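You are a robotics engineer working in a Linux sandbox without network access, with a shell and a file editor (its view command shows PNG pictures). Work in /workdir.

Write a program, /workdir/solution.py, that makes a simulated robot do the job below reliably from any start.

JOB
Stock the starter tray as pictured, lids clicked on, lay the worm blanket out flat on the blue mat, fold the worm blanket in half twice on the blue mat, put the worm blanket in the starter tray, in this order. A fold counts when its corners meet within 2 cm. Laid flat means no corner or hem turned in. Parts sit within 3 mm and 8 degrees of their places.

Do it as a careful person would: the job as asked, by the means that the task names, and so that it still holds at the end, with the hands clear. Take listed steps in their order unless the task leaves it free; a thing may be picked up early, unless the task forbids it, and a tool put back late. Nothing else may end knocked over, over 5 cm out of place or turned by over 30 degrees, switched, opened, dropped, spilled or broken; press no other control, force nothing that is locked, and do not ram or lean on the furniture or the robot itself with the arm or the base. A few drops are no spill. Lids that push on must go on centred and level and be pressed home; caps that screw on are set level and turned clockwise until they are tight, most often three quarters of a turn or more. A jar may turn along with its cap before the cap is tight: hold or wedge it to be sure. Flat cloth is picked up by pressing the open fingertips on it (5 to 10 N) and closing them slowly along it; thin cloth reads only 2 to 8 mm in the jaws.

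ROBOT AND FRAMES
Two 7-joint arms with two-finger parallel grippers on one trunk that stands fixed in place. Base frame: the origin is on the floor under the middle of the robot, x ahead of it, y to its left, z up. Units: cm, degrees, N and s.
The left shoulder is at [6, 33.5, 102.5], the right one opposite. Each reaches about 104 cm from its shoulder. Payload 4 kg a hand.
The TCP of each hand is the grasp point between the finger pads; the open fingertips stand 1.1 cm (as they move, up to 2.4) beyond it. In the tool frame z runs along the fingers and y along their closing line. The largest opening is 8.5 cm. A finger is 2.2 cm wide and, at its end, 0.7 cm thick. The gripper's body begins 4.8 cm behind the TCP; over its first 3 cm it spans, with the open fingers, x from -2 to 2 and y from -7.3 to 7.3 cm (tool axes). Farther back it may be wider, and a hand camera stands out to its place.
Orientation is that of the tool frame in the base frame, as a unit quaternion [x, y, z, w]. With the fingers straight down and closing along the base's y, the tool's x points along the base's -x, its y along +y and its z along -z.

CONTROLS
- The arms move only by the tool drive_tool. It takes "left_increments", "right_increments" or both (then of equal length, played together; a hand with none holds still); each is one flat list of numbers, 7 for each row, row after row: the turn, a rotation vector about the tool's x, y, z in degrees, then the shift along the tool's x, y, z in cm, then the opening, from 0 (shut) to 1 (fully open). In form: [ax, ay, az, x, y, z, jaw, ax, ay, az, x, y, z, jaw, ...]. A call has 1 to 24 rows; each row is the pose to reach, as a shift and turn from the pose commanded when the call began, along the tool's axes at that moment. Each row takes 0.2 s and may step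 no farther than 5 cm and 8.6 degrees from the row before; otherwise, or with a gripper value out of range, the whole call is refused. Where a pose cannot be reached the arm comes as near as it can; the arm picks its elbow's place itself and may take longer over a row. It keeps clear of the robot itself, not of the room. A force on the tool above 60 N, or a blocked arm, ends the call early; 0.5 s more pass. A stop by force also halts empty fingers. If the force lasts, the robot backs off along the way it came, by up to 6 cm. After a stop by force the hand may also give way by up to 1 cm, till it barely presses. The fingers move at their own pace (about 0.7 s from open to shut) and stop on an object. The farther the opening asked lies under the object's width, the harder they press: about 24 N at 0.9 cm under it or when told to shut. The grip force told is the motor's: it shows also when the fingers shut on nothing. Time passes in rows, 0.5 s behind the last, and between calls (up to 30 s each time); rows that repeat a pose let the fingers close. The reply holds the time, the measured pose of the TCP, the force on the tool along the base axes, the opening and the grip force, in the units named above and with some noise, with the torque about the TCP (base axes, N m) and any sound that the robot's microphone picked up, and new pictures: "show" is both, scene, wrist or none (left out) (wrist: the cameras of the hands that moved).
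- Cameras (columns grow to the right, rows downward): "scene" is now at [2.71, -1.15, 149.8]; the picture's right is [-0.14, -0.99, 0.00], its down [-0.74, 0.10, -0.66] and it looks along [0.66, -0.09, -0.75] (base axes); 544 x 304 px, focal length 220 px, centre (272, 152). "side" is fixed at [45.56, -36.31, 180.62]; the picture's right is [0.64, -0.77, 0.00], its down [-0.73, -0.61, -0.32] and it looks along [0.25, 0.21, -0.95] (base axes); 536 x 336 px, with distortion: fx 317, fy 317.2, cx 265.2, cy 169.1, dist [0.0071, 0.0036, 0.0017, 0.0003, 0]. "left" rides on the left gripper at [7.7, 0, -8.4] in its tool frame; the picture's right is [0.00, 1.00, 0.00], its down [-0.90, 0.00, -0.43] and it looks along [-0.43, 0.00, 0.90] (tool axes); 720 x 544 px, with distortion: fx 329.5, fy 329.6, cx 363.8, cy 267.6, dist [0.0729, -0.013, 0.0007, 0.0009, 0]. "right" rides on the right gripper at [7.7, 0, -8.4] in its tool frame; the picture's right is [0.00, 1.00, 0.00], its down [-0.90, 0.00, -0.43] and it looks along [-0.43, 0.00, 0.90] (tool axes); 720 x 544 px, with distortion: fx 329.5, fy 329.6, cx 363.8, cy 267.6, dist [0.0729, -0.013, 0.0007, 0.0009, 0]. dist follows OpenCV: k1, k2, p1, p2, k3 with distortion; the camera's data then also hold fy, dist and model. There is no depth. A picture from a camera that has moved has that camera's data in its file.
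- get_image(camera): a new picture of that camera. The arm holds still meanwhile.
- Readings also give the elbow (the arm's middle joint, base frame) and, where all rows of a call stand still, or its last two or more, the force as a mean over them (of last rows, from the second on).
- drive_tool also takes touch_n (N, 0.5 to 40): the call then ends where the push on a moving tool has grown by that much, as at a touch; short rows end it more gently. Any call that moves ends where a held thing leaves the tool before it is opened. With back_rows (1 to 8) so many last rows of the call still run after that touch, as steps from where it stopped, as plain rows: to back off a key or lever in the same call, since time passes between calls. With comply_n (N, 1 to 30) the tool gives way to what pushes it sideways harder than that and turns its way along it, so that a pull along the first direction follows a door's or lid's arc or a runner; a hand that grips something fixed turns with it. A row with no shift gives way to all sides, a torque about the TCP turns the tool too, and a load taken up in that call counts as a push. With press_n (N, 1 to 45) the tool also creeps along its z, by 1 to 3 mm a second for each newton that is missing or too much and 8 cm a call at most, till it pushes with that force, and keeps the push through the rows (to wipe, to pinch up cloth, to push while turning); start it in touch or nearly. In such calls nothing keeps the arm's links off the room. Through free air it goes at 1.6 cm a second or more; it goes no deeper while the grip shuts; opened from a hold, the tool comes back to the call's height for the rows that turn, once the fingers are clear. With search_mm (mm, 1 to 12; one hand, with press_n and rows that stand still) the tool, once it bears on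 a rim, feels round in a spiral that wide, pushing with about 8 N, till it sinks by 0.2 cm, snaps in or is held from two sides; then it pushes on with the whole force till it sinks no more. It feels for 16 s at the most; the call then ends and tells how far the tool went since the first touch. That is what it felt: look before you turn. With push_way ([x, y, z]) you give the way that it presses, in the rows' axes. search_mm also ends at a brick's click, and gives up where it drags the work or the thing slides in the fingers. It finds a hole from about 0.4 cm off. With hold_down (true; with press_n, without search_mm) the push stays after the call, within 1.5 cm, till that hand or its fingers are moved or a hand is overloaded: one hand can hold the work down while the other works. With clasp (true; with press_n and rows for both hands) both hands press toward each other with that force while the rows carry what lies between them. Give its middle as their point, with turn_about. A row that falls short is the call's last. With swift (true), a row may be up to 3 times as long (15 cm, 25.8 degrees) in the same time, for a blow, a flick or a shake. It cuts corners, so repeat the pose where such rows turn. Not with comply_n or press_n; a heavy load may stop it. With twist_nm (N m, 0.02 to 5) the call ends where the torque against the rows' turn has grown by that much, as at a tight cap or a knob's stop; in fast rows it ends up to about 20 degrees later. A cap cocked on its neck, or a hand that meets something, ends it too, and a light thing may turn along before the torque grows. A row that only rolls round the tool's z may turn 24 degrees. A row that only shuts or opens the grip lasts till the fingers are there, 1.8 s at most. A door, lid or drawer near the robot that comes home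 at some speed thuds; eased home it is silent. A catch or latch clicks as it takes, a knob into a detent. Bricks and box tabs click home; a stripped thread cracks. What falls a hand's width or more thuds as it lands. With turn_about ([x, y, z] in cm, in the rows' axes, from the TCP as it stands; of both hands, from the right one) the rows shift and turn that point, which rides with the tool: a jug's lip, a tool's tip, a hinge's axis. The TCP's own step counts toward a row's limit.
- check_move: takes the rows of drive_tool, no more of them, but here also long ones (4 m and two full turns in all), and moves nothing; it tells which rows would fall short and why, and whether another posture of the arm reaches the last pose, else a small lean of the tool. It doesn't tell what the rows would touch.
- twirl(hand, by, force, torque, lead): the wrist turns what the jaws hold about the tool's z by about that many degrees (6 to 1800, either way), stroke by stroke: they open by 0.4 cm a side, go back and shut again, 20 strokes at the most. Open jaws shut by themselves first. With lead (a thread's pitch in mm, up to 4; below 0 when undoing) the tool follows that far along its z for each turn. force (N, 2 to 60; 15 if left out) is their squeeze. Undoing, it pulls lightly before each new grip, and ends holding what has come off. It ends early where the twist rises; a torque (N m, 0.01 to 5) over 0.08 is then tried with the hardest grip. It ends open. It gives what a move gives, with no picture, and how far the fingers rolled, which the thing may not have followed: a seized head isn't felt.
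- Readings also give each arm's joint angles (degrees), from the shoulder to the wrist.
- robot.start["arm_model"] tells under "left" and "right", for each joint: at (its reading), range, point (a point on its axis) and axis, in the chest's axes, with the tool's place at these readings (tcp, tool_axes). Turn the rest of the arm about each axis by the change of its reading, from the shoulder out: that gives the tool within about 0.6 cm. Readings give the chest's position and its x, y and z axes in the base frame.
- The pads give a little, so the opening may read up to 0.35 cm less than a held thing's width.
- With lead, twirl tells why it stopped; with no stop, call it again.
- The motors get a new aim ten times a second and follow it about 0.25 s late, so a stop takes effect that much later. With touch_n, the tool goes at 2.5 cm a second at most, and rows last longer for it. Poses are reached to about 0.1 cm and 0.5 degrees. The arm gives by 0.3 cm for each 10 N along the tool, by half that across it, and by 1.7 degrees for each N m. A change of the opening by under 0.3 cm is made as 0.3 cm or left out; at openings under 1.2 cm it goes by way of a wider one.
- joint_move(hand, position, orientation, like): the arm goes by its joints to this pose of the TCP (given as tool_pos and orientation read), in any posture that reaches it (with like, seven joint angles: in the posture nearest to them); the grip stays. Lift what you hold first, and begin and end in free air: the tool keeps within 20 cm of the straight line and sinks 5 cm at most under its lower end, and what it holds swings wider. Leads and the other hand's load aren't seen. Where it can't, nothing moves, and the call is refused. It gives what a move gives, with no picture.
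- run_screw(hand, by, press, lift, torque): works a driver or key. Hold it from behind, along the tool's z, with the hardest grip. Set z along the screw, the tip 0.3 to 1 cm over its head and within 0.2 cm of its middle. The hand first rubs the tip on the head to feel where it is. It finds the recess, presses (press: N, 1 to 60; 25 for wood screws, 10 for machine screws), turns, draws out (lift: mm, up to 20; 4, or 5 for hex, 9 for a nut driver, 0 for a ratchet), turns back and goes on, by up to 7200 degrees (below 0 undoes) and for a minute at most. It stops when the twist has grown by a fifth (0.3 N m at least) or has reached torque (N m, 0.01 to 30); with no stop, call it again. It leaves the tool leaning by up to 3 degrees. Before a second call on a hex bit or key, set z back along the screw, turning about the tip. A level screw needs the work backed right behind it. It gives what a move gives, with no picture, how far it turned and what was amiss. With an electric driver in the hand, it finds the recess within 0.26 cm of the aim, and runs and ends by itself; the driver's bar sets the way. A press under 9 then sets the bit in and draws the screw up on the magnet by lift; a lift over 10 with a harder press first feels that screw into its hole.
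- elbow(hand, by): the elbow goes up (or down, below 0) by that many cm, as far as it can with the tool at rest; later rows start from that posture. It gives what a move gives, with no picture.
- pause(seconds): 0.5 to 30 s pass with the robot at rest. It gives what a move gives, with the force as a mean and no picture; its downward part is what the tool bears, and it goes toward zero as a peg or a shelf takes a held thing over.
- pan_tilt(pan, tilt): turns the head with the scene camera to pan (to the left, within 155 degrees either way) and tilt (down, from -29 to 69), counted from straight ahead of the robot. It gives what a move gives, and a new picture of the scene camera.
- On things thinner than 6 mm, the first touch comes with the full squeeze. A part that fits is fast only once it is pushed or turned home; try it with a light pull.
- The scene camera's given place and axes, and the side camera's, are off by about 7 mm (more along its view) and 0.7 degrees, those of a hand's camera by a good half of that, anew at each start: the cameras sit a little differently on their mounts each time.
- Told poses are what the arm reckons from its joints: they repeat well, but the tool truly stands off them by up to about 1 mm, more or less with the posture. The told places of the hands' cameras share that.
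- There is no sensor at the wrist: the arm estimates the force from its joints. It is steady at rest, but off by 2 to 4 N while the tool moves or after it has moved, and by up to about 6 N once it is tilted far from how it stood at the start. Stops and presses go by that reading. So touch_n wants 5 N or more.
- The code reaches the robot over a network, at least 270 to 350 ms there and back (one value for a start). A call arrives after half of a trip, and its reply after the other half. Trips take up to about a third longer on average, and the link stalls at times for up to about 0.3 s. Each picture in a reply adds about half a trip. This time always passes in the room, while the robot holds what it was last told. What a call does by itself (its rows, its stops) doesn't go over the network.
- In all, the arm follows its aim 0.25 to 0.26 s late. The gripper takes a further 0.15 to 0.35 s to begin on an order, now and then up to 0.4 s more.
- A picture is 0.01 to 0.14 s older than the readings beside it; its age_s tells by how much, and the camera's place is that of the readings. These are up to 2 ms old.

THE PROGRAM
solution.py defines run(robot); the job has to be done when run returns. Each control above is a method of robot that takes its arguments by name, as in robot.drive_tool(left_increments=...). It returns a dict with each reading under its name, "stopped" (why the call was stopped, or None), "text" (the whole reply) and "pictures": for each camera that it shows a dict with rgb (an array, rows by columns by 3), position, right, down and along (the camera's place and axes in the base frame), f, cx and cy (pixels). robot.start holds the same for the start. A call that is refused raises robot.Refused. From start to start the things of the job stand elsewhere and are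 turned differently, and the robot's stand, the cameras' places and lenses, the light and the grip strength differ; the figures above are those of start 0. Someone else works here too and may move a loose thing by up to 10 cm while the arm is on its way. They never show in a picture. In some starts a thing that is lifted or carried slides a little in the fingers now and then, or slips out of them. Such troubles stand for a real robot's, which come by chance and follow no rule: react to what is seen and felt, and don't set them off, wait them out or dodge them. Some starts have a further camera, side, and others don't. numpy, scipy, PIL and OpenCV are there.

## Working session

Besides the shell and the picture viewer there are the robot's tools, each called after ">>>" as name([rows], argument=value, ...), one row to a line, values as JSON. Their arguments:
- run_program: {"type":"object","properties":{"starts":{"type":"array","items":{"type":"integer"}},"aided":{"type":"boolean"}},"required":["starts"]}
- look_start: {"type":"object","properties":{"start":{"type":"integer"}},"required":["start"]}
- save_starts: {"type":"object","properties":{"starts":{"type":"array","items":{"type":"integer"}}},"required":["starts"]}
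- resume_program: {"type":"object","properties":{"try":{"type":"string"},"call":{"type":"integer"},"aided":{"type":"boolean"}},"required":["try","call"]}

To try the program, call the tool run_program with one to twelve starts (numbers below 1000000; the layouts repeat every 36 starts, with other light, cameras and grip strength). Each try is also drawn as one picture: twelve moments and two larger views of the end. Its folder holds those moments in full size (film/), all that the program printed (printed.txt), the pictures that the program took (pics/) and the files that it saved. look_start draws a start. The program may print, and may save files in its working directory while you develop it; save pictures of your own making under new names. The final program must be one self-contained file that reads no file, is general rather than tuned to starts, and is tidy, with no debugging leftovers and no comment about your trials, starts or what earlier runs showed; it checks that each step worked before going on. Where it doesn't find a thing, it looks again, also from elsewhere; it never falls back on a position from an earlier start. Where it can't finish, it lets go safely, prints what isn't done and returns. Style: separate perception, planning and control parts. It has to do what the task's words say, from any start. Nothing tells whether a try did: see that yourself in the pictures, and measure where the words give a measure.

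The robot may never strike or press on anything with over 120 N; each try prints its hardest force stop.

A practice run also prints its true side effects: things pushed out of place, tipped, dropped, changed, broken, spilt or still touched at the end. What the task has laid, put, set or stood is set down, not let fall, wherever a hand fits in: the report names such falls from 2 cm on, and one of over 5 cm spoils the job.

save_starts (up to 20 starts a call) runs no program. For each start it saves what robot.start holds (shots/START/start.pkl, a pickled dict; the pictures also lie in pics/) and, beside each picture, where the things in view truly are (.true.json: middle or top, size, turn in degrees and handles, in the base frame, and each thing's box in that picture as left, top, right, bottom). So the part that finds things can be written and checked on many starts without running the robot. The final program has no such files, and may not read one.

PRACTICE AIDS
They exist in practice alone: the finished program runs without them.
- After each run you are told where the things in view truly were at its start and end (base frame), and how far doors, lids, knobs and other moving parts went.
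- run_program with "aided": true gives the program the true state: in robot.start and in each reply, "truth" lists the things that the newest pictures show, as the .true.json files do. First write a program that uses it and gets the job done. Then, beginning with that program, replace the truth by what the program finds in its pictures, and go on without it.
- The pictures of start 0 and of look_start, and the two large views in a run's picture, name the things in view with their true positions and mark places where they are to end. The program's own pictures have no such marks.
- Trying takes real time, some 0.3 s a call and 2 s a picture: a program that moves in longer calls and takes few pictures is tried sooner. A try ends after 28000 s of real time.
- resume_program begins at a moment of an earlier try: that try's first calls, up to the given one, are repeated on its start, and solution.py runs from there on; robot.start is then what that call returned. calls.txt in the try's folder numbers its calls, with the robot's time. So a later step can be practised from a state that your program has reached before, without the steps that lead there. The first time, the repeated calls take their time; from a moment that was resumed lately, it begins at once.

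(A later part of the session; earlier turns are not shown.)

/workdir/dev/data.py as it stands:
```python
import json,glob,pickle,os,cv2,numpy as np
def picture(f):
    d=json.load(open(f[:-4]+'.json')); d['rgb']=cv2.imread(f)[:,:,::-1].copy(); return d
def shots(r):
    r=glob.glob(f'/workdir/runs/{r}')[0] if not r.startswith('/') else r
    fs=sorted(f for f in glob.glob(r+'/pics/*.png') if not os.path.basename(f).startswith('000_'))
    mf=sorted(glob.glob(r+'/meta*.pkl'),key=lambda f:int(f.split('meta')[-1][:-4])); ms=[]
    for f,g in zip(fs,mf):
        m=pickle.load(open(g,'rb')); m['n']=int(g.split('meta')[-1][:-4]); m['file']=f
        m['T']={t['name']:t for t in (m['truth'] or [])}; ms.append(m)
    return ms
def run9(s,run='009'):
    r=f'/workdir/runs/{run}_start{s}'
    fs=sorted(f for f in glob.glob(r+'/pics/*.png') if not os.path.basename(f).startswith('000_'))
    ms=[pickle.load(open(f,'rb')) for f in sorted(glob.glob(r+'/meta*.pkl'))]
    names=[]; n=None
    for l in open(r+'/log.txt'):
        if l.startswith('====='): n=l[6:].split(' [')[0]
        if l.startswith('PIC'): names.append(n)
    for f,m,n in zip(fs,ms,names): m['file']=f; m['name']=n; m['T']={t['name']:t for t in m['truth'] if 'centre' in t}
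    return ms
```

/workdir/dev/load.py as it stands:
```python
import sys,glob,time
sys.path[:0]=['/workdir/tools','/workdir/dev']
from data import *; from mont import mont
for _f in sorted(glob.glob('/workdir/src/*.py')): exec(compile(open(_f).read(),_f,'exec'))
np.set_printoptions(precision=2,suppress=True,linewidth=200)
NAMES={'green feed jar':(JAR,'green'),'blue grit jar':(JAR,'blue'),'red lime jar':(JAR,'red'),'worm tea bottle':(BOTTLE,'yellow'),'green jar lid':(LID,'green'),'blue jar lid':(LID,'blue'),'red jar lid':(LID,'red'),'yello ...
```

```bash
cd /workdir; cat exp/v25.py; cat dev/trace.py; cat tools/show.py
```

```text
import random
def main(robot):
    global corner_pinches
    rng=random.Random(int(100*robot.start["left_tool_pos"][0])); V={}
    stock=Stocker.stock
    def tolerant(s):
        try: stock(s)
        except Trouble as e: log('@ STOCK GAVE UP',e,s.filled)
    Stocker.stock=tolerant
    plain=corner_pinches
    def varied(hand,corner,clean=False):
        P=plain(hand,corner,clean)
        if clean:
            P[0]={'N1':P[0],'N0':replace(P[0],depth=0.4,pitch=0,opening=5.4,shift=1.3),'N2':replace(P[0],depth=1.6,pitch=20,opening=4.2)}[V['near']]
            P[1]=replace(P[1],depth=V['far'])
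        return P
    corner_pinches=varied
    choose,spread,unpinch,close_on=Folder.choose_hem,Folder.spread,Folder.unpinch,Folder.close_on
    def choose_hem(s,o):
        V.update(near=rng.choice(['N1','N1','N2','N0']),far=rng.choice([1.9,1.6]),rel=rng.choice(['R1','R1','R0']),first=rng.choice(['free','free','held']))
        return choose(s,o)
    def spread2(s,P,body):
        log('@ VAR',V); s.unpinch=(lambda h:unpinch(s,h)) if V['rel']=='R1' else s.let_go
        try: spread(s,P,body)
        finally: del s.unpinch
        if V['first']=='held': s.wipes=[-w for w in s.wipes]
    def close2(s,P):
        if sys._getframe(1).f_code.co_name=='take_both_hems': s.arms.look('left',True); log('@ rocked',_toes(s))
        close_on(s,P)
    Folder.choose_hem,Folder.spread,Folder.close_on=choose_hem,spread2,close2
    t=Trace(robot); _run(t); note(t.arms,'END')
    while t.folder.done==4 and 'mock' not in __import__('os').getcwd():
        t.folder.done=t.folder.openings=0; t.folder.work(); log('done'); note(t.arms,'END')

# ---------------- DEV TRACE
import builtins,sys,pickle,time as _time
np.set_printoptions(precision=2,suppress=True,linewidth=220)
_L=open('log.txt','w')
def log(*a): builtins.print(*a,file=_L,flush=True)
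print=log
def _who():
    f=sys._getframe(2); o=[]
    while f and len(o)<3:
        n=f.f_code.co_name
        if n not in('_drive','move','go','look','<lambda>','attempt','rise','view_from','press_down','grip','call','shift','slide','wrapped','step','remaining_steps','<dictcomp>','<listcomp>'): o.append(f'{n}:{f.f_lineno}' if not o else n)
        if n=='run': break
        f=f.f_back
    return '<'.join(o)
LIMIT=4600
_run=run
def truth(rep,name='worm blanket'):
    for t in rep.get('truth',[]):
        if t['name']==name: return t
class Trace:
    def __init__(s,r): s.r=r; s.start=r.start; s.Refused=r.Refused; s.n=0; s.t0=_time.time(); s.last=r.start; s.arms=None; s.truth=r.start
    def __getattr__(s,name):
        def call(**kw):
            if _time.time()-s.t0>LIMIT: raise SystemError('out of time')
            s.n+=1; rep=getattr(s.r,name)(**kw); who=_who()
            if name=='check_move':
                log(f'{s.n} CHECK {who}',rep['text'][:200].replace('\n',' / ')); return rep
            if rep.get('truth'): s.truth=rep
            b=truth(rep); bs=''
            if b and (b['own_corners'],b['lies_open'])!=s.__dict__.get('b'): s.b=(b['own_corners'],b['lies_open']); bs=f" | B {b['own_corners']} open {b['lies_open']} top {b['top_z']}"
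            if name=='get_image':
                log(f'{s.n} PIC {who} {kw["camera"]}'+bs)
                pickle.dump(dict(who=who,cam=kw['camera'],truth=rep.get('truth'),mount=s.arms and s.arms.mount),open('meta%03d.pkl'%s.n,'wb'))
                return rep
            s.last=rep; hs=[h for h in HANDS if h+'_increments' in kw or kw.get('hand')==h]
            o=' '.join(f"{h[0]}{np.array(rep[h+'_tool_pos'])} F{np.round(rep[h+'_wrist_force']).astype(int)} w{rep[h+'_gripper_width']} g{rep[h+'_grip_force']:.0f}" for h in hs)
            opt={k:v for k,v in kw.items() if k in('touch_n','press_n','search_mm','swift')}
            extra=[l for l in rep['text'].split('\n') if not l.startswith(('t:','left_','right_','chest','head','stopped','left joints','right joints'))]
            log(f"{s.n} t{rep['t']:.0f}/{_time.time()-s.t0:.0f} {who} {opt or ''} {o}",('STOP '+rep['stopped'][:110].split(';')[0]) if rep['stopped'] else '',('TEXT '+' / '.join(extra)[:260]) if extra else '',bs)
            if name=='drive_tool' and not rep['stopped'] and 'press_n' not in kw:
                for h in hs:
                    R=Rotation.from_quat(s.prev[h+'_orientation']).as_matrix() if 'prev' in s.__dict__ else None
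                    if R is not None:
                        e=dist(np.array(s.prev[h+'_tool_pos'])+R@kw[h+'_increments'][-4:-1],rep[h+'_tool_pos'])
                        if e>0.7: log('   SHORT',h,round(e,1),rep[h+'_joint angles'])
            s.prev=rep
            return rep
        return call
def which(robot):
    K=[(52.85,12.69),(44.82,10.34),(51.49,17.3),(43.72,14.29),(43.27,15.67),(53.64,8.77),(44.62,11.04),(50.53,20.01),(53.75,8.04),(45.02,9.46),(43.84,13.92),(52.65,13.62)]
    return int(np.argmin(np.linalg.norm(np.array(K)-robot.start['left_tool_pos'][:2],axis=1)))
def note(arms,tag):
    b=truth(arms.robot.truth)
    if not b: return log('TRUE',tag,'none')
    c=np.array(b['own_corners']); e=[dist(c[i],c[j]) for i,j in((0,1),(1,2),(2,3),(3,0),(0,2),(1,3))]
    log('TRUE',tag,b['own_corners'],'open',b['lies_open'],'top',b['top_z'],'dist',np.round(e,1).tolist())
    return c
def begin(robot):
    t=Trace(robot); a=Arms(t); t.arms=a; return a

def watch(cls,name,before=None,after=None):
    f=getattr(cls,name)
    def wrapped(s,*a,**k):
        if before: before(s,*a,**k)
        r=f(s,*a,**k)
        if after: after(s,r,*a,**k)
        return r
    setattr(cls,name,wrapped)
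def _desc(o):
    if o is None: return 'none'
    sh=Sheet(o); r=lambda x:np.round(x,1).tolist()
    return f"cover {area(o.points)/LONG/SHORT:.2f} sides {r(dist(sh.places,np.roll(sh.places,-1,0)))} skew {np.ptp(dist(sh.places[:2],sh.places[2:])):.1f} bulge {r([o.bulge(sh.corners[k-1],sh.corners[k]) for k in range(4)])} flaw {r([c.flaw for c in sh.corners])} mis {r([sh.misfit(*z) for z in (FLAT,HALVED,QUARTERED)])} at {r(o.centre)} {sh.angle:.0f}"
def _p(p): return f"{p.hand[0]} {p.kind} {np.round(p.place,1)} in {heading(p.inward):.0f} d{p.depth} yaw {wrap(p.yaw):.0f} op{p.opening}"
def _t(s): return f"t{s.arms.state['t']:.0f}"
def _toes(s): return ' '.join(f"{h[0]}{np.round(s.arms.toe(h),1)} w{s.arms.width(h)}" for h in HANDS)
watch(Arms,'__init__',after=lambda s,r,robot:setattr(robot,'arms',s))
watch(Stocker,'stock',after=lambda s,r:log('@ STOCKED',_t(s),s.filled))
watch(ClothHands,'find_mat',after=lambda s,r:log('@ MAT',s.mat,s.arms.mount,s.stocker.rings,s.stocker.table))
for _n in('survey','survey_bay'): watch(ClothHands,_n,after=lambda s,r,n=_n:(note(s.arms,n),log('@ SEEN',_t(s),_desc(r))))
watch(ClothHands,'aim',before=lambda s,P:log('@ aim',' | '.join(map(_p,P.values()))))
watch(ClothHands,'close_on',before=lambda s,P:log('@ close',' | '.join(str(np.round(p.place,1)) for p in P.values())),after=lambda s,r,P:(log('@ held',_toes(s)),note(s.arms,'pinched')))
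watch(ClothHands,'tauten',after=lambda s,r,*a:log('@ taut %.1f'%s.held_bar().span,_toes(s),[np.round(s.arms.state[h+'_wrist_force']) for h in HANDS]))
watch(ClothHands,'lay',after=lambda s,r,*a:(note(s.arms,'laid'),log('@ laid',_toes(s))))
watch(Folder,'show_tail',after=lambda s,r,h:(log('@ TAIL',h,np.round(r[0].place,1),'flaw %.1f length %.1f'%(r[0].flaw,r[1]),_toes(s)),note(s.arms,'tail')))
for _n in('open_up','spread','wipe','fold_across','fold_again','pack','back_off'): watch(Folder,_n,before=lambda s,*a,n=_n:log('@',n.upper(),_t(s),'call',s.arms.robot.n,*((a[1],) if n=='spread' else ([np.round(v[1],1) for v in a[0].values()] if n=='wipe' else ()))))
watch(BlanketFinder,'upper_hems',after=lambda s,r,*a:log('@ upper',[(np.round(a.place).tolist(),np.round(b.place).tolist(),round(300/d)) for a,b,d in r]))
watch(BlanketFinder,'edge',after=lambda s,r,v,p,i:log('@ edge',np.round(p,2),'->',r))
watch(Folder,'__init__',after=lambda s,r,a,st:setattr(a.robot,'folder',s))
watch(BlanketFinder,'breadth',after=lambda s,r,*a:log('@ breadth %.1f'%r))

def run(robot):
    import traceback
    try: main(robot)
    except Exception: log(traceback.format_exc()); builtins.print('CRASH',traceback.format_exc().strip().split('\n')[-1])
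# show.py run start pattern first count cols scale [crop] -> v/a.png ; marks true blanket corners
exec(open('/workdir/dev/load.py').read())
import re
def marked(m,crop=None):
    d=picture(m['file']); v=View(d,(m['mount'] or {}).get(m['cam'])); im=d['rgb'][:,:,::-1].copy()
    im=np.clip(im.astype(float)*min(2.0,200/np.percentile(im,95)),0,255).astype(np.uint8)
    b=m['T'].get('worm blanket')
    if b:
        for i,c in enumerate(b['own_corners']):
            u=v.project(np.array(c)).astype(int); cv2.circle(im,tuple(u),3,(0,0,255),-1); cv2.putText(im,str(i),tuple(u+[4,-4]),0,0.6,(0,255,0),2)
    return im if crop is None else im[crop[2]:crop[3],crop[0]:crop[1]]
def pick(run,s,pat): return [m for m in shots(f'{run}_start{s}') if re.search(pat,m['who']+' '+m['cam'])]
if __name__=='__main__':
    run,ss,pat,sl,cols,scale=sys.argv[1:7]; crop=[int(x) for x in sys.argv[7].split(',')] if len(sys.argv)>7 else None
    ims=[];lab=[]
    for s in ss.split(','):
        ms=pick(run,s,pat); ms=eval(f'ms[{sl}]') if ':' in sl else [ms[int(i)] for i in sl.split(',') if -len(ms)<=int(i)<len(ms)]
        for m in ms: ims.append(marked(m,crop)); lab.append(f"s{s} #{m['n']} {m['cam'][0]} {m['who'].split('<')[0]}")
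    cv2.imwrite('v/a.png',mont(ims,int(cols),float(scale),lab))
```

```bash
cd /workdir; for s in 12 13 14 15 18 22 23; do echo "== $s"; awk '/@ FOLD_ACROSS|@ FOLD_AGAIN|@ PACK/{p=1} /@ OPEN_UP|@ SPREAD/{p=0} p' runs/025_start$s/log.txt | grep -E '^(@ (FOLD|PACK|SEEN|edge|rocked|held|breadth)|TRUE (survey|pinched)|trouble|done)' | cut -c1-230 | head -34; done
```

```text
== 12
@ FOLD_ACROSS t500 call 237
TRUE survey [[58.2, 29.9, 75.1], [53.8, -7.4, 74.3], [81.3, -10.2, 74.8], [84.8, 27.0, 74.7]] open 0.99 top 75.4 dist [37.6, 27.6, 37.4, 26.8, 46.3, 46.3]
@ SEEN t502 cover 0.99 sides [26.5, 37.2, 27.5, 37.1] skew 0.2 bulge [0.3, 0.5, 0.2, 0.3] flaw [2.3, 0.5, 1.1, 0.3] mis [0.7, 18.8, 18.8] at [69.5, 9.7] -5
@ edge [82.94  8.87] -> [83.18  8.85]
@ edge [56.07 11.66] -> [56.11 11.65]
@ held l[81.5  9.  74.7] w0.2 r[57.3 11.4 74.7] w0.2
TRUE pinched [[58.2, 28.8, 75.1], [54.1, -5.6, 74.3], [81.7, -8.6, 74.8], [85.1, 25.4, 74.9]] open 0.92 top 76.3 dist [34.7, 27.8, 34.2, 27.1, 44.2, 43.8]
@ FOLD_AGAIN t543 call 251
TRUE survey [[54.6, 14.6, 75.4], [54.5, 14.4, 74.4], [82.3, 13.7, 74.3], [81.7, 14.5, 75.4]] open 0.51 top 75.6 dist [1.0, 27.8, 1.5, 27.1, 27.7, 27.2]
@ SEEN t548 cover 0.51 sides [27.3, 18.7, 28.0, 18.4] skew 0.1 bulge [0.4, 0.3, 0.2, 0.2] flaw [2.5, 0.6, 1.5, 1.4] mis [18.8, 0.8, 14.7] at [68.1, 5.2] 0
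@ edge [68.14 14.49] -> [68.14 14.93]
@ edge [68.14 13.93] -> [68.14 14.29]
@ rocked l[68.2 13.1 74.2] w3.8 r[ 51.6 -22.  101.4] w8.53
@ held l[68.1 13.3 75. ] w0.29 r[ 51.6 -22.  101.4] w8.53
TRUE pinched [[56.2, 15.2, 75.2], [55.7, 14.8, 74.4], [80.4, 14.8, 74.3], [79.2, 15.6, 75.1]] open 0.47 top 77.2 dist [1.0, 24.7, 1.6, 23.0, 24.2, 23.5]
@ breadth 24.9
@ edge [68.05 -4.05] -> [68.05 -3.89]
@ held l[68.1 13.3 76.3] w0.29 r[68.1 -2.6 74.8] w0.2
TRUE pinched [[56.4, 14.6, 75.5], [56.0, 14.8, 74.4], [80.1, 14.7, 74.3], [78.9, 14.8, 75.4]] open 0.45 top 78.2 dist [1.2, 24.1, 1.6, 22.5, 23.7, 22.9]
@ PACK t606 call 277
TRUE survey [[70.8, 14.0, 74.3], [72.3, 13.5, 74.3], [72.2, 13.2, 74.7], [71.4, 13.3, 76.3]] open 0.25 top 76.3 dist [1.6, 0.5, 1.8, 2.2, 1.7, 2.2]
@ SEEN t618 cover 0.25 sides [13.5, 18.6, 12.8, 18.6] skew 0.3 bulge [0.2, 0.4, 0.5, 0.2] flaw [2.5, 3.3, 2.1, 0.8] mis [18.6, 14.4, 0.5] at [64.7, 4.7] -4
@ edge [58.51 11.36] -> [58.43 11.36]
@ edge [57.93 -1.27] -> [57.69 -1.26]
@ held l[60.2 12.3 75.3] w0.2 r[59.4 -2.4 75. ] w0.32
TRUE pinched [[70.8, 14.0, 74.3], [72.7, 13.3, 74.3], [72.7, 13.0, 74.5], [71.5, 13.4, 75.9]] open 0.24 top 76.6 dist [2.0, 0.4, 1.9, 1.8, 2.2, 2.0]
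TRUE survey_bay [[85.8, -18.2, 74.5], [83.5, -21.8, 74.5], [85.3, -21.3, 74.5], [85.6, -17.5, 75.3]] open 0.26 top 77.4 dist [4.3, 1.9, 3.9, 1.1, 3.1, 4.9]
@ SEEN t657 cover 0.26 sides [13.1, 17.5, 14.2, 18.4] skew 1.2 bulge [1.4, 0.2, 0.3, 0.8] flaw [4.2, 0.5, 0.9, 3.1] mis [19.7, 14.1, 1.4] at [79.6, -27.2] -1
done
TRUE survey [[85.8, -18.2, 74.5], [83.5, -21.8, 74.5], [85.3, -21.3, 74.5], [85.6, -17.5, 75.3]] open 0.26 top 77.4 dist [4.3, 1.9, 3.9, 1.1, 3.1, 4.9]
@ SEEN t677 none
TRUE survey_bay [[85.8, -18.2, 74.5], [83.5, -21.8, 74.5], [85.3, -21.3, 74.5], [85.6, -17.5, 75.3]] open 0.26 top 77.4 dist [4.3, 1.9, 3.9, 1.1, 3.1, 4.9]
@ SEEN t682 cover 0.26 sides [13.2, 17.3, 14.1, 18.4] skew 1.0 bulge [1.4, 0.3, 0.3, 0.8] flaw [4.4, 0.5, 1.6, 3.2] mis [19.9, 14.0, 1.4] at [79.6, -27.2] 0
@ FOLD_ACROSS t1100 call 470
== 13
@ FOLD_ACROSS t602 call 292
TRUE survey [[58.2, 29.6, 74.3], [56.0, -7.8, 74.3], [83.6, -9.1, 74.8], [84.5, 28.0, 75.2]] open 0.99 top 75.2 dist [37.5, 27.6, 37.1, 26.4, 46.3, 45.8]
@ SEEN t604 cover 1.00 sides [26.4, 36.7, 27.3, 37.3] skew 0.2 bulge [0.3, 0.4, 0.3, 0.2] flaw [1.8, 1.8, 1.2, 0.4] mis [0.8, 18.9, 18.9] at [70.7, 10.3] -2
@ edge [84.13 10.19] -> [84.27 10.18]
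@ edge [57.28 11.33] -> [56.86 11.35]
@ held l[82.6 10.3 74.5] w0.2 r[58.  11.2 74.8] w0.25
TRUE pinched [[58.1, 28.3, 74.3], [55.7, -5.9, 74.3], [83.0, -8.2, 74.8], [85.1, 25.4, 75.3]] open 0.92 top 76.2 dist [34.3, 27.4, 33.7, 27.2, 44.2, 43.0]
@ FOLD_AGAIN t639 call 306
TRUE survey [[55.2, 14.5, 74.4], [53.7, 14.3, 75.1], [80.9, 14.2, 74.7], [81.4, 12.7, 75.1]] open 0.51 top 76.5 dist [1.7, 27.2, 1.6, 26.3, 25.7, 27.7]
@ SEEN t643 cover 0.50 sides [26.9, 18.0, 27.8, 17.9] skew 1.3 bulge [0.6, 1.2, 0.2, 0.2] flaw [4.8, 1.6, 1.1, 1.6] mis [19.3, 1.2, 14.5] at [67.8, 5.5] 2
@ edge [67.2  14.22] -> [67.16 14.98]
@ edge [67.22 13.98] -> [67.17 14.82]
@ rocked l[67.3 13.7 74. ] w3.81 r[ 51.5 -22.  101.4] w8.51
@ held l[67.1 13.8 74.7] w0.31 r[ 51.5 -22.  101.4] w8.51
TRUE pinched [[57.1, 15.2, 74.5], [55.5, 15.1, 75.1], [79.7, 15.3, 74.5], [80.7, 13.1, 75.2]] open 0.48 top 77.0 dist [1.7, 24.2, 2.5, 23.7, 22.6, 25.3]
@ breadth 25.5
trouble: the lower layer was not caught
@ FOLD_AGAIN t684 call 330
TRUE survey [[56.9, 15.2, 74.4], [55.5, 15.1, 75.1], [80.0, 15.1, 74.7], [80.8, 13.1, 75.5]] open 0.48 top 76.3 dist [1.6, 24.5, 2.3, 24.0, 23.1, 25.4]
@ SEEN t686 cover 0.48 sides [24.3, 17.8, 27.4, 18.3] skew 0.7 bulge [0.8, 0.5, 0.1, 0.5] flaw [4.4, 1.1, 0.9, 1.3] mis [19.4, 2.9, 14.1] at [68.2, 5.8] 0
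trouble: the blanket does not lie as it should
TRUE survey [[56.9, 15.2, 74.4], [55.5, 15.1, 75.1], [80.0, 15.1, 74.7], [80.8, 13.1, 75.5]] open 0.48 top 76.3 dist [1.6, 24.5, 2.3, 24.0, 23.1, 25.4]
@ SEEN t696 cover 0.48 sides [24.3, 17.8, 27.3, 18.3] skew 0.6 bulge [0.9, 0.5, 0.1, 0.4] flaw [4.7, 1.0, 0.7, 1.0] mis [19.4, 2.9, 14.0] at [68.2, 5.8] 0
== 14
@ FOLD_ACROSS t1305 call 540
TRUE survey [[83.2, 27.1, 74.5], [83.2, -9.2, 75.1], [57.4, -10.8, 74.3], [55.8, 25.8, 74.3]] open 0.98 top 75.6 dist [36.3, 25.9, 36.6, 27.4, 45.8, 44.5]
@ SEEN t1307 cover 0.98 sides [27.4, 35.9, 27.2, 36.0] skew 0.1 bulge [0.5, 1.1, 0.3, 0.4] flaw [1.1, 2.0, 1.8, 2.2] mis [1.3, 17.6, 17.6] at [70.1, 8.2] 3
@ edge [83.78  9.14] -> [83.56  9.13]
@ edge [56.5   7.98] -> [56.1   7.96]
@ held l[81.8  9.1 74.8] w0.84 r[57.3  8.  74.8] w0.25
TRUE pinched [[84.0, 25.2, 74.5], [83.4, -8.0, 75.6], [57.1, -9.2, 74.3], [56.4, 25.3, 74.3]] open 0.92 top 76.6 dist [33.2, 26.4, 34.5, 27.6, 43.7, 42.9]
@ FOLD_AGAIN t1344 call 554
TRUE survey [[83.0, 13.5, 75.2], [81.3, 14.4, 74.3], [54.6, 14.4, 75.1], [55.5, 14.4, 74.4]] open 0.51 top 75.6 dist [2.1, 26.7, 1.1, 27.5, 28.4, 25.8]
@ SEEN t1349 cover 0.51 sides [28.3, 17.9, 27.9, 17.4] skew 0.2 bulge [0.6, 1.1, 0.3, 0.2] flaw [2.6, 2.1, 0.8, 0.9] mis [19.8, 1.1, 15.0] at [68.5, 5.3] -1
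@ edge [68.92 13.86] -> [68.94 14.5 ]
@ edge [68.91 13.5 ] -> [68.94 14.44]
@ rocked l[68.9 13.2 74.2] w3.81 r[ 51.4 -21.9 101.3] w8.48
@ held l[68.9 13.3 74.8] w0.17 r[ 51.4 -21.9 101.3] w8.48
TRUE pinched [[81.0, 14.1, 75.4], [80.7, 14.8, 74.3], [55.6, 14.8, 75.1], [57.0, 14.9, 74.4]] open 0.49 top 76.9 dist [1.3, 25.1, 1.6, 24.0, 25.4, 23.7]
@ breadth 26.6
trouble: the lower layer was not caught
@ FOLD_AGAIN t1388 call 578
TRUE survey [[81.0, 14.1, 75.4], [80.7, 14.8, 74.3], [55.6, 14.8, 75.2], [56.5, 14.6, 74.4]] open 0.49 top 76.3 dist [1.3, 25.1, 1.2, 24.5, 25.4, 24.2]
@ SEEN t1390 cover 0.49 sides [25.6, 18.0, 27.8, 17.9] skew 0.4 bulge [0.2, 0.4, 0.2, 0.4] flaw [2.0, 1.3, 1.1, 1.7] mis [19.3, 1.6, 14.5] at [68.4, 5.2] -0
trouble: the blanket does not lie as it should
TRUE survey [[81.0, 14.1, 75.4], [80.7, 14.8, 74.3], [55.6, 14.8, 75.2], [56.5, 14.6, 74.4]] open 0.49 top 76.3 dist [1.3, 25.1, 1.2, 24.5, 25.4, 24.2]
@ SEEN t1400 cover 0.49 sides [25.6, 18.1, 27.7, 17.8] skew 0.4 bulge [0.2, 0.4, 0.2, 0.3] flaw [1.9, 1.0, 0.9, 1.7] mis [19.4, 1.6, 14.4] at [68.4, 5.2] -0
== 15
@ FOLD_ACROSS t615 call 285
TRUE survey [[82.9, 29.1, 74.5], [83.3, -8.2, 74.3], [56.0, -8.5, 75.4], [55.7, 28.6, 74.3]] open 0.99 top 75.4 dist [37.3, 27.3, 37.1, 27.2, 46.2, 46.0]
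@ SEEN t617 cover 0.98 sides [26.9, 37.0, 27.1, 36.9] skew 0.8 bulge [0.3, 0.3, 0.3, 0.2] flaw [1.8, 2.7, 1.9, 0.8] mis [0.4, 18.6, 18.6] at [69.4, 10.2] 0
@ edge [82.84 10.95] -> [83.06 10.95]
@ edge [55.89 10.26] -> [55.95 10.26]
@ held l[81.3 11.  74.8] w0.27 r[57.2 10.3 74.7] w0.24
TRUE pinched [[83.6, 27.0, 74.4], [83.2, -6.6, 74.3], [55.9, -6.9, 75.2], [56.0, 27.5, 74.3]] open 0.91 top 76.4 dist [33.6, 27.3, 34.4, 27.6, 43.8, 43.6]
@ FOLD_AGAIN t649 call 299
TRUE survey [[82.7, 13.6, 74.5], [81.1, 14.5, 74.7], [53.7, 13.8, 74.3], [55.3, 14.6, 74.6]] open 0.51 top 75.6 dist [1.8, 27.4, 1.8, 27.4, 29.0, 25.8]
@ SEEN t654 cover 0.51 sides [28.7, 17.7, 27.2, 17.5] skew 0.2 bulge [0.3, 1.0, 0.2, 0.2] flaw [3.0, 3.3, 0.7, 2.6] mis [19.7, 1.5, 15.4] at [68.2, 5.2] -0
trouble: the blanket does not lie as it should
TRUE survey [[82.7, 13.6, 74.5], [81.1, 14.5, 74.7], [53.7, 13.8, 74.3], [55.3, 14.6, 74.6]] open 0.51 top 75.6 dist [1.8, 27.4, 1.8, 27.4, 29.0, 25.8]
@ SEEN t664 cover 0.51 sides [28.7, 17.6, 27.3, 17.4] skew 0.2 bulge [0.3, 1.0, 0.2, 0.3] flaw [3.1, 3.4, 1.0, 2.3] mis [19.8, 1.5, 15.4] at [68.1, 5.2] -0
@ FOLD_ACROSS t1238 call 514
TRUE survey [[57.6, -9.4, 75.2], [57.7, 28.3, 74.3], [84.3, 27.2, 75.8], [84.0, -9.0, 74.3]] open 0.99 top 75.8 dist [37.7, 26.7, 36.2, 26.4, 45.3, 45.6]
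@ SEEN t1240 cover 0.99 sides [26.6, 37.3, 27.2, 35.9] skew 0.8 bulge [0.3, 0.5, 0.7, 0.9] flaw [4.4, 1.4, 0.8, 3.6] mis [1.3, 18.9, 18.9] at [70.8, 9.3] 0
@ edge [84.54 10.12] -> [84.46 10.12]
@ edge [57.66  9.61] -> [57.1  9.6]
@ held l[82.8 10.1 74.6] w0.24 r[58.3  9.6 74.7] w0.19
TRUE pinched [[57.4, -7.7, 75.2], [58.1, 27.2, 74.3], [85.0, 25.1, 75.7], [83.9, -7.2, 74.3]] open 0.91 top 76.1 dist [34.9, 27.0, 32.3, 26.5, 42.9, 43.0]
@ FOLD_AGAIN t1276 call 528
TRUE survey [[54.0, 13.8, 74.3], [55.8, 14.7, 74.3], [82.5, 11.9, 75.9], [80.9, 14.0, 75.3]] open 0.52 top 75.9 dist [2.0, 26.9, 2.7, 26.9, 28.6, 25.1]
@ SEEN t1282 cover 0.52 sides [28.3, 17.4, 27.7, 16.9] skew 0.5 bulge [0.5, 1.8, 0.2, 0.4] flaw [6.9, 3.6, 1.0, 0.9] mis [20.3, 1.8, 15.0] at [68.1, 5.1] -1
trouble: the blanket does not lie as it should
TRUE survey [[54.0, 13.8, 74.3], [55.8, 14.7, 74.3], [82.5, 11.9, 75.9], [80.9, 14.0, 75.3]] open 0.52 top 75.9 dist [2.0, 26.9, 2.7, 26.9, 28.6, 25.1]
@ SEEN t1295 cover 0.52 sides [28.2, 17.6, 27.7, 16.9] skew 0.5 bulge [0.5, 1.7, 0.4, 0.3] flaw [7.1, 4.1, 0.6, 0.4] mis [20.3, 1.7, 14.9] at [68.1, 5.0] -1
== 18
@ FOLD_ACROSS t738 call 344
TRUE survey [[83.3, 30.7, 74.7], [82.9, -6.7, 74.9], [55.4, -7.0, 74.4], [56.2, 28.4, 74.3]] open 0.99 top 75.5 dist [37.4, 27.5, 35.4, 27.2, 46.9, 44.1]
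@ SEEN t740 cover 0.99 sides [27.4, 35.8, 27.2, 37.3] skew 1.6 bulge [0.1, 0.9, 0.2, 0.2] flaw [0.6, 1.7, 0.8, 0.9] mis [1.4, 18.9, 18.9] at [69.5, 11.7] -0
@ edge [82.94 12.4 ] -> [83.02 12.4 ]
@ edge [55.68 11.55] -> [55.66 11.55]
@ held l[81.3 12.3 74.6] w0.24 r[56.8 11.6 75. ] w0.19
TRUE pinched [[83.6, 28.6, 74.7], [83.6, -4.7, 74.9], [55.9, -5.9, 74.3], [56.1, 28.3, 74.3]] open 0.93 top 76.3 dist [33.3, 27.7, 34.2, 27.5, 44.2, 43.0]
@ FOLD_AGAIN t778 call 358
TRUE survey [[82.9, 13.4, 75.2], [82.0, 13.7, 74.7], [54.4, 14.8, 74.7], [55.5, 14.6, 74.6]] open 0.51 top 75.4 dist [1.1, 27.6, 1.1, 27.4, 28.5, 26.5]
@ SEEN t783 cover 0.51 sides [28.4, 18.2, 27.5, 18.0] skew 0.2 bulge [0.3, 0.6, 0.2, 0.4] flaw [2.3, 0.8, 1.6, 1.4] mis [19.2, 1.2, 15.1] at [68.3, 5.3] -2
@ edge [68.78 14.1 ] -> [68.79 14.38]
@ edge [68.74 13.38] -> [68.78 14.16]
@ rocked l[68.8 13.2 74.2] w3.84 r[ 51.6 -22.  101.4] w8.52
@ held l[68.7 13.3 74.9] w0.24 r[ 51.6 -22.  101.4] w8.52
TRUE pinched [[81.0, 14.3, 75.2], [81.0, 14.3, 74.3], [56.3, 15.5, 74.7], [57.7, 15.1, 74.5]] open 0.48 top 76.5 dist [0.9, 24.7, 1.5, 23.3, 24.7, 23.3]
@ breadth 25.5
trouble: the lower layer was not caught
@ FOLD_AGAIN t823 call 382
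TRUE survey [[80.9, 14.3, 75.3], [80.9, 14.4, 74.3], [56.5, 15.7, 74.4], [57.4, 15.0, 74.5]] open 0.47 top 76.3 dist [1.0, 24.4, 1.1, 23.5, 24.5, 23.5]
@ SEEN t825 cover 0.47 sides [24.2, 18.3, 27.1, 18.1] skew 0.0 bulge [0.5, 0.6, 0.2, 0.6] flaw [1.1, 1.6, 1.9, 1.6] mis [19.1, 3.0, 13.8] at [68.4, 5.5] -3
trouble: the blanket does not lie as it should
TRUE survey [[80.9, 14.3, 75.3], [80.9, 14.4, 74.3], [56.5, 15.7, 74.4], [57.4, 15.0, 74.5]] open 0.47 top 76.3 dist [1.0, 24.4, 1.1, 23.5, 24.5, 23.5]
@ SEEN t834 cover 0.47 sides [24.3, 18.2, 27.1, 18.1] skew 0.0 bulge [0.5, 0.5, 0.2, 0.6] flaw [1.0, 1.9, 1.6, 1.6] mis [19.1, 2.9, 13.8] at [68.4, 5.5] -3
@ FOLD_ACROSS t1034 call 471
TRUE survey [[56.0, -9.6, 74.7], [57.7, 28.1, 74.5], [85.3, 27.2, 74.6], [83.1, -8.0, 74.3]] open 1.0 top 75.4 dist [37.7, 27.6, 35.3, 27.2, 47.0, 44.1]
@ SEEN t1036 cover 1.00 sides [27.2, 37.5, 27.4, 36.2] skew 1.5 bulge [0.3, 0.3, 0.4, 0.8] flaw [0.7, 0.8, 0.8, 2.1] mis [1.0, 19.1, 19.1] at [70.5, 9.1] -2
@ edge [84.31  9.49] -> [84.33  9.49]
@ edge [57.05  9.81] -> [56.57  9.81]
@ held l[82.7  9.6 74.6] w0.19 r[57.8  9.7 75. ] w0.19
TRUE pinched [[55.9, -7.8, 74.7], [57.9, 26.7, 74.5], [85.6, 25.5, 74.9], [83.4, -7.5, 74.3]] open 0.93 top 76.2 dist [34.6, 27.7, 33.1, 27.5, 44.6, 42.7]
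@ FOLD_AGAIN t1068 call 485
TRUE survey [[53.1, 14.6, 74.5], [55.7, 14.8, 74.8], [83.0, 13.5, 74.8], [80.1, 13.2, 75.0]] open 0.53 top 75.5 dist [2.6, 27.3, 2.9, 27.0, 29.9, 24.5]
@ SEEN t1072 cover 0.52 sides [29.4, 18.0, 28.1, 17.2] skew 0.5 bulge [0.2, 1.8, 0.2, 0.4] flaw [2.0, 1.2, 0.9, 1.3] mis [20.0, 2.2, 16.1] at [67.9, 5.8] 0
trouble: the blanket does not lie as it should
== 22
@ FOLD_ACROSS t928 call 401
TRUE survey [[81.1, -10.5, 74.4], [86.3, 26.1, 75.7], [60.6, 30.3, 74.8], [53.8, -6.7, 74.5]] open 0.97 top 76.0 dist [37.0, 26.1, 37.6, 27.6, 45.7, 46.2]
@ SEEN t929 cover 0.98 sides [26.0, 37.4, 27.3, 37.3] skew 1.2 bulge [0.7, 0.5, 0.4, 0.2] flaw [3.7, 1.6, 2.4, 1.7] mis [1.2, 19.0, 19.0] at [70.6, 10.0] -9
@ edge [83.95  8.61] -> [83.85  8.63]
@ edge [57.6  12.46] -> [56.87 12.57]
@ held l[82.2  8.9 74.7] w0.2 r[57.9 12.3 74.6] w0.2
TRUE pinched [[81.4, -9.3, 74.4], [86.8, 24.3, 74.6], [59.6, 28.4, 74.7], [54.1, -5.4, 74.5]] open 0.91 top 76.3 dist [34.0, 27.5, 34.2, 27.6, 43.6, 44.2]
@ FOLD_AGAIN t964 call 415
TRUE survey [[82.2, 15.4, 74.9], [82.4, 13.6, 75.0], [55.3, 13.7, 75.6], [55.2, 15.1, 74.3]] open 0.52 top 75.6 dist [1.8, 27.1, 1.9, 27.0, 27.0, 27.3]
@ SEEN t969 cover 0.53 sides [26.2, 19.7, 27.5, 18.4] skew 1.0 bulge [0.4, 0.8, 1.2, 0.3] flaw [1.9, 6.3, 0.7, 3.0] mis [18.8, 1.3, 14.2] at [68.5, 6.4] 0
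@ edge [69.29 15.85] -> [69.29 15.93]
@ edge [69.25 14.93] -> [69.28 15.73]
@ rocked l[69.3 14.6 74.1] w3.83 r[ 51.6 -22.  101.4] w8.52
@ held l[69.2 14.8 74.8] w0.2 r[ 51.6 -22.  101.4] w8.52
TRUE pinched [[81.4, 15.8, 74.9], [80.9, 14.3, 74.9], [57.2, 15.0, 75.6], [57.0, 16.8, 74.3]] open 0.49 top 77.1 dist [1.6, 23.7, 2.2, 24.4, 24.2, 24.0]
@ breadth 25.2
@ edge [68.48 -3.17] -> [68.48 -2.99]
@ held l[69.2 14.7 76.2] w0.2 r[68.6 -1.7 74.7] w0.2
TRUE pinched [[81.4, 15.8, 74.9], [80.2, 14.2, 74.9], [57.4, 14.6, 75.4], [57.3, 16.9, 74.3]] open 0.47 top 78.4 dist [2.0, 22.8, 2.6, 24.1, 24.0, 23.1]
@ PACK t1024 call 440
TRUE survey [[72.7, 16.2, 75.0], [70.4, 14.7, 75.6], [72.3, 13.1, 74.3], [72.6, 15.3, 74.5]] open 0.28 top 76.5 dist [2.8, 2.8, 2.2, 1.0, 3.2, 2.5]
@ SEEN t1036 cover 0.28 sides [13.5, 19.5, 12.1, 20.2] skew 0.5 bulge [1.3, 0.2, 0.8, 0.4] flaw [0.6, 2.4, 1.9, 4.0] mis [17.7, 15.1, 1.8] at [66.0, 6.3] 0
trouble: the blanket does not lie as it should
TRUE survey [[72.7, 16.2, 75.0], [70.4, 14.7, 75.6], [72.3, 13.1, 74.3], [72.6, 15.3, 74.5]] open 0.28 top 76.5 dist [2.8, 2.8, 2.2, 1.0, 3.2, 2.5]
@ SEEN t1045 cover 0.28 sides [13.5, 19.3, 12.2, 20.2] skew 0.4 bulge [1.3, 0.2, 0.8, 0.3] flaw [0.5, 2.3, 1.7, 4.3] mis [17.9, 15.0, 1.8] at [66.0, 6.3] -0
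== 23
@ FOLD_ACROSS t523 call 255
TRUE survey [[82.0, 29.0, 74.3], [87.3, -8.2, 74.3], [60.1, -11.2, 75.1], [55.4, 25.9, 74.3]] open 0.98 top 75.5 dist [37.6, 27.4, 37.4, 26.8, 45.8, 46.7]
@ SEEN t525 cover 0.98 sides [26.2, 36.9, 27.3, 36.8] skew 0.6 bulge [0.3, 0.3, 0.6, 0.4] flaw [2.0, 1.1, 0.7, 2.5] mis [1.0, 18.5, 18.5] at [71.0, 8.6] 7
@ edge [84.32 10.69] -> [84.32 10.69]
@ edge [57.77  7.6 ] -> [57.25  7.54]
@ held l[82.6 10.5 74.7] w0.2 r[58.4  7.6 74.6] w0.2
TRUE pinched [[83.1, 27.9, 74.3], [87.1, -6.4, 74.3], [59.8, -9.8, 74.9], [55.5, 24.6, 74.3]] open 0.93 top 75.9 dist [34.5, 27.5, 34.7, 27.8, 44.3, 44.3]
@ FOLD_AGAIN t555 call 269
TRUE survey [[82.2, 14.9, 74.3], [82.3, 14.5, 74.3], [54.8, 14.6, 74.3], [54.5, 14.7, 74.4]] open 0.51 top 75.4 dist [0.4, 27.5, 0.3, 27.7, 27.4, 27.8]
@ SEEN t560 cover 0.50 sides [27.5, 18.2, 27.9, 18.3] skew 0.5 bulge [0.2, 0.5, 0.2, 0.2] flaw [0.9, 1.6, 1.2, 1.1] mis [19.0, 0.7, 14.6] at [68.2, 5.5] 0
@ edge [68.28 14.52] -> [68.28 15.22]
@ edge [68.27 14.22] -> [68.28 14.74]
@ rocked l[68.4 13.8 74.2] w3.8 r[ 51.6 -21.9 101.4] w8.48
@ held l[68.3 13.9 74.9] w0.32 r[ 51.6 -22.  101.4] w8.48
TRUE pinched [[80.3, 15.6, 74.4], [80.8, 15.3, 74.3], [57.3, 16.1, 74.3], [57.0, 15.8, 74.3]] open 0.47 top 76.4 dist [0.6, 23.5, 0.4, 23.3, 23.0, 23.8]
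@ breadth 24.6
@ edge [68.14 -3.76] -> [68.15 -3.34]
@ held l[68.3 13.9 76.2] w0.28 r[68.2 -2.1 74.6] w0.2
TRUE pinched [[80.4, 14.9, 74.4], [80.9, 14.7, 74.3], [57.4, 15.9, 74.3], [56.9, 15.2, 74.3]] open 0.44 top 77.7 dist [0.5, 23.5, 0.9, 23.5, 23.0, 24.0]
@ PACK t621 call 294
TRUE survey [[72.3, 14.5, 74.5], [73.5, 14.0, 74.5], [71.3, 15.6, 74.6], [71.2, 14.7, 74.3]] open 0.27 top 76.9 dist [1.3, 2.7, 1.0, 1.1, 1.5, 2.4]
@ SEEN t633 cover 0.27 sides [14.0, 18.3, 13.2, 18.0] skew 0.2 bulge [0.7, 1.5, 0.9, 0.3] flaw [4.2, 5.4, 2.4, 2.1] mis [19.2, 14.0, 1.5] at [65.9, 5.6] 1
trouble: the blanket does not lie as it should
TRUE survey [[72.3, 14.5, 74.5], [73.5, 14.0, 74.5], [71.3, 15.6, 74.6], [71.2, 14.7, 74.3]] open 0.27 top 76.9 dist [1.3, 2.7, 1.0, 1.1, 1.5, 2.4]
@ SEEN t644 cover 0.27 sides [13.8, 18.5, 13.1, 18.1] skew 0.3 bulge [0.8, 1.4, 1.1, 0.4] flaw [4.7, 4.8, 2.4, 2.1] mis [19.1, 14.1, 1.4] at [65.9, 5.6] 0
@ FOLD_ACROSS t994 call 426
TRUE survey [[54.3, 27.2, 74.3], [56.2, -7.8, 74.3], [82.9, -8.0, 74.6], [81.1, 28.6, 75.3]] open 0.98 top 75.5 dist [35.1, 26.7, 36.7, 26.9, 45.4, 44.1]
@ SEEN t995 cover 0.98 sides [26.6, 35.8, 26.8, 36.7] skew 0.5 bulge [0.2, 0.6, 0.3, 0.8] flaw [1.1, 2.5, 3.1, 1.0] mis [1.4, 18.3, 18.3] at [68.5, 9.8] 3
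@ edge [81.84 10.85] -> [82.04 10.86]
@ edge [55.2   9.47] -> [54.94  9.45]
@ held l[80.3 10.8 74.8] w0.16 r[56.2  9.4 74.6] w0.24
TRUE pinched [[54.3, 25.2, 74.3], [56.2, -7.8, 74.3], [83.5, -6.8, 74.7], [81.3, 26.3, 75.2]] open 0.91 top 76.1 dist [33.1, 27.3, 33.2, 27.0, 43.3, 42.4]
@ FOLD_AGAIN t1025 call 440
TRUE survey [[54.6, 13.2, 74.6], [54.6, 13.7, 75.7], [81.6, 16.2, 74.3], [81.7, 12.9, 75.3]] open 0.52 top 75.9 dist [1.2, 27.2, 3.4, 27.1, 27.2, 27.1]
```

```bash
cd /workdir; for s in 12 22 23; do grep -nE 'PIC' runs/025_start$s/log.txt | awk -F: '{print $2":"$3}' | cut -c1-70 | awk -v s=$s '{n=$1} (s==12&&n>=251&&n<=316)||(s==22&&n>=415&&n<=453)||(s==23&&n>=269&&n<=307)' | tr '\n' ';'; echo; done; cat /tmp/common.py; cat dev/load.py | head -40
```

```text
254 PIC survey:1412<expect<fold_again left;256 PIC aim:1437<take_both_hems<fold_again left;260 PIC take_both_hems:1690<fold_again<work left;263 PIC close2:1874<take_both_hems<fold_again left;267 PIC take_both_hems:1699<fold_again<work left;269 PIC aim:1437<take<fold_again right;280 PIC follow_tray:1184<pack<work right;283 PIC survey:1412<expect<pack left;285 PIC aim:1437<take<pack left;286 PIC aim:1437<take<pack right;298 PIC survey_bay:1423<pack<work right;301 PIC find_mat:1399<work<main right;303 PIC find_mat:1399<work<main right;306 PIC find_mat:1399<work<main left;308 PIC find_mat:1399<work<main left;310 PIC survey:1412<lay_flat<work left;312 PIC survey:1412<lay_flat<work left;315 PIC survey_bay:1423<pinch_in_tray<lay_flat right;
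418 PIC survey:1412<expect<fold_again left;420 PIC aim:1437<take_both_hems<fold_again left;424 PIC take_both_hems:1690<fold_again<work left;426 PIC close2:1874<take_both_hems<fold_again left | B [[82.2, 15.4, 7;430 PIC take_both_hems:1699<fold_again<work left;432 PIC aim:1437<take<fold_again right;443 PIC follow_tray:1184<pack<work right;446 PIC survey:1412<expect<pack left;453 PIC survey:1412<lay_flat<work left;
272 PIC survey:1412<expect<fold_again left;274 PIC aim:1437<take_both_hems<fold_again left;278 PIC take_both_hems:1690<fold_again<work left;280 PIC close2:1874<take_both_hems<fold_again left;284 PIC take_both_hems:1699<fold_again<work left;286 PIC aim:1437<take<fold_again right;297 PIC follow_tray:1184<pack<work right;300 PIC survey:1412<expect<pack left;307 PIC survey:1412<lay_flat<work left;
import sys; sys.argv=['x']
exec(open('/workdir/tools/show.py').read().split("if __name__")[0])
from numpy import array
def scene(run,s):
    l=[x for x in open(f'/workdir/runs/{run}_start{s}/log.txt').read().replace('\n       ',' ').split('\n') if x.startswith('@ MAT')][0]
    l=l.replace('np.float64','')
    mat=eval(re.search(r'Mat\(.*?z=[^)]*\)+',l).group(0)); rings=eval(re.search(r"\} (\{.*\})",l).group(1))
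    return mat,rings
def view(m): return View(picture(m['file']),m['mount'].get(m['cam']))
import sys,glob,time
sys.path[:0]=['/workdir/tools','/workdir/dev']
from data import *; from mont import mont
for _f in sorted(glob.glob('/workdir/src/*.py')): exec(compile(open(_f).read(),_f,'exec'))
np.set_printoptions(precision=2,suppress=True,linewidth=200)
NAMES={'green feed jar':(JAR,'green'),'blue grit jar':(JAR,'blue'),'red lime jar':(JAR,'red'),'worm tea bottle':(BOTTLE,'yellow'),'green jar lid':(LID,'green'),'blue jar lid':(LID,'blue'),'red jar lid':(LID,'red'),'yellow bottle cap':(CAP,'yellow')}
```

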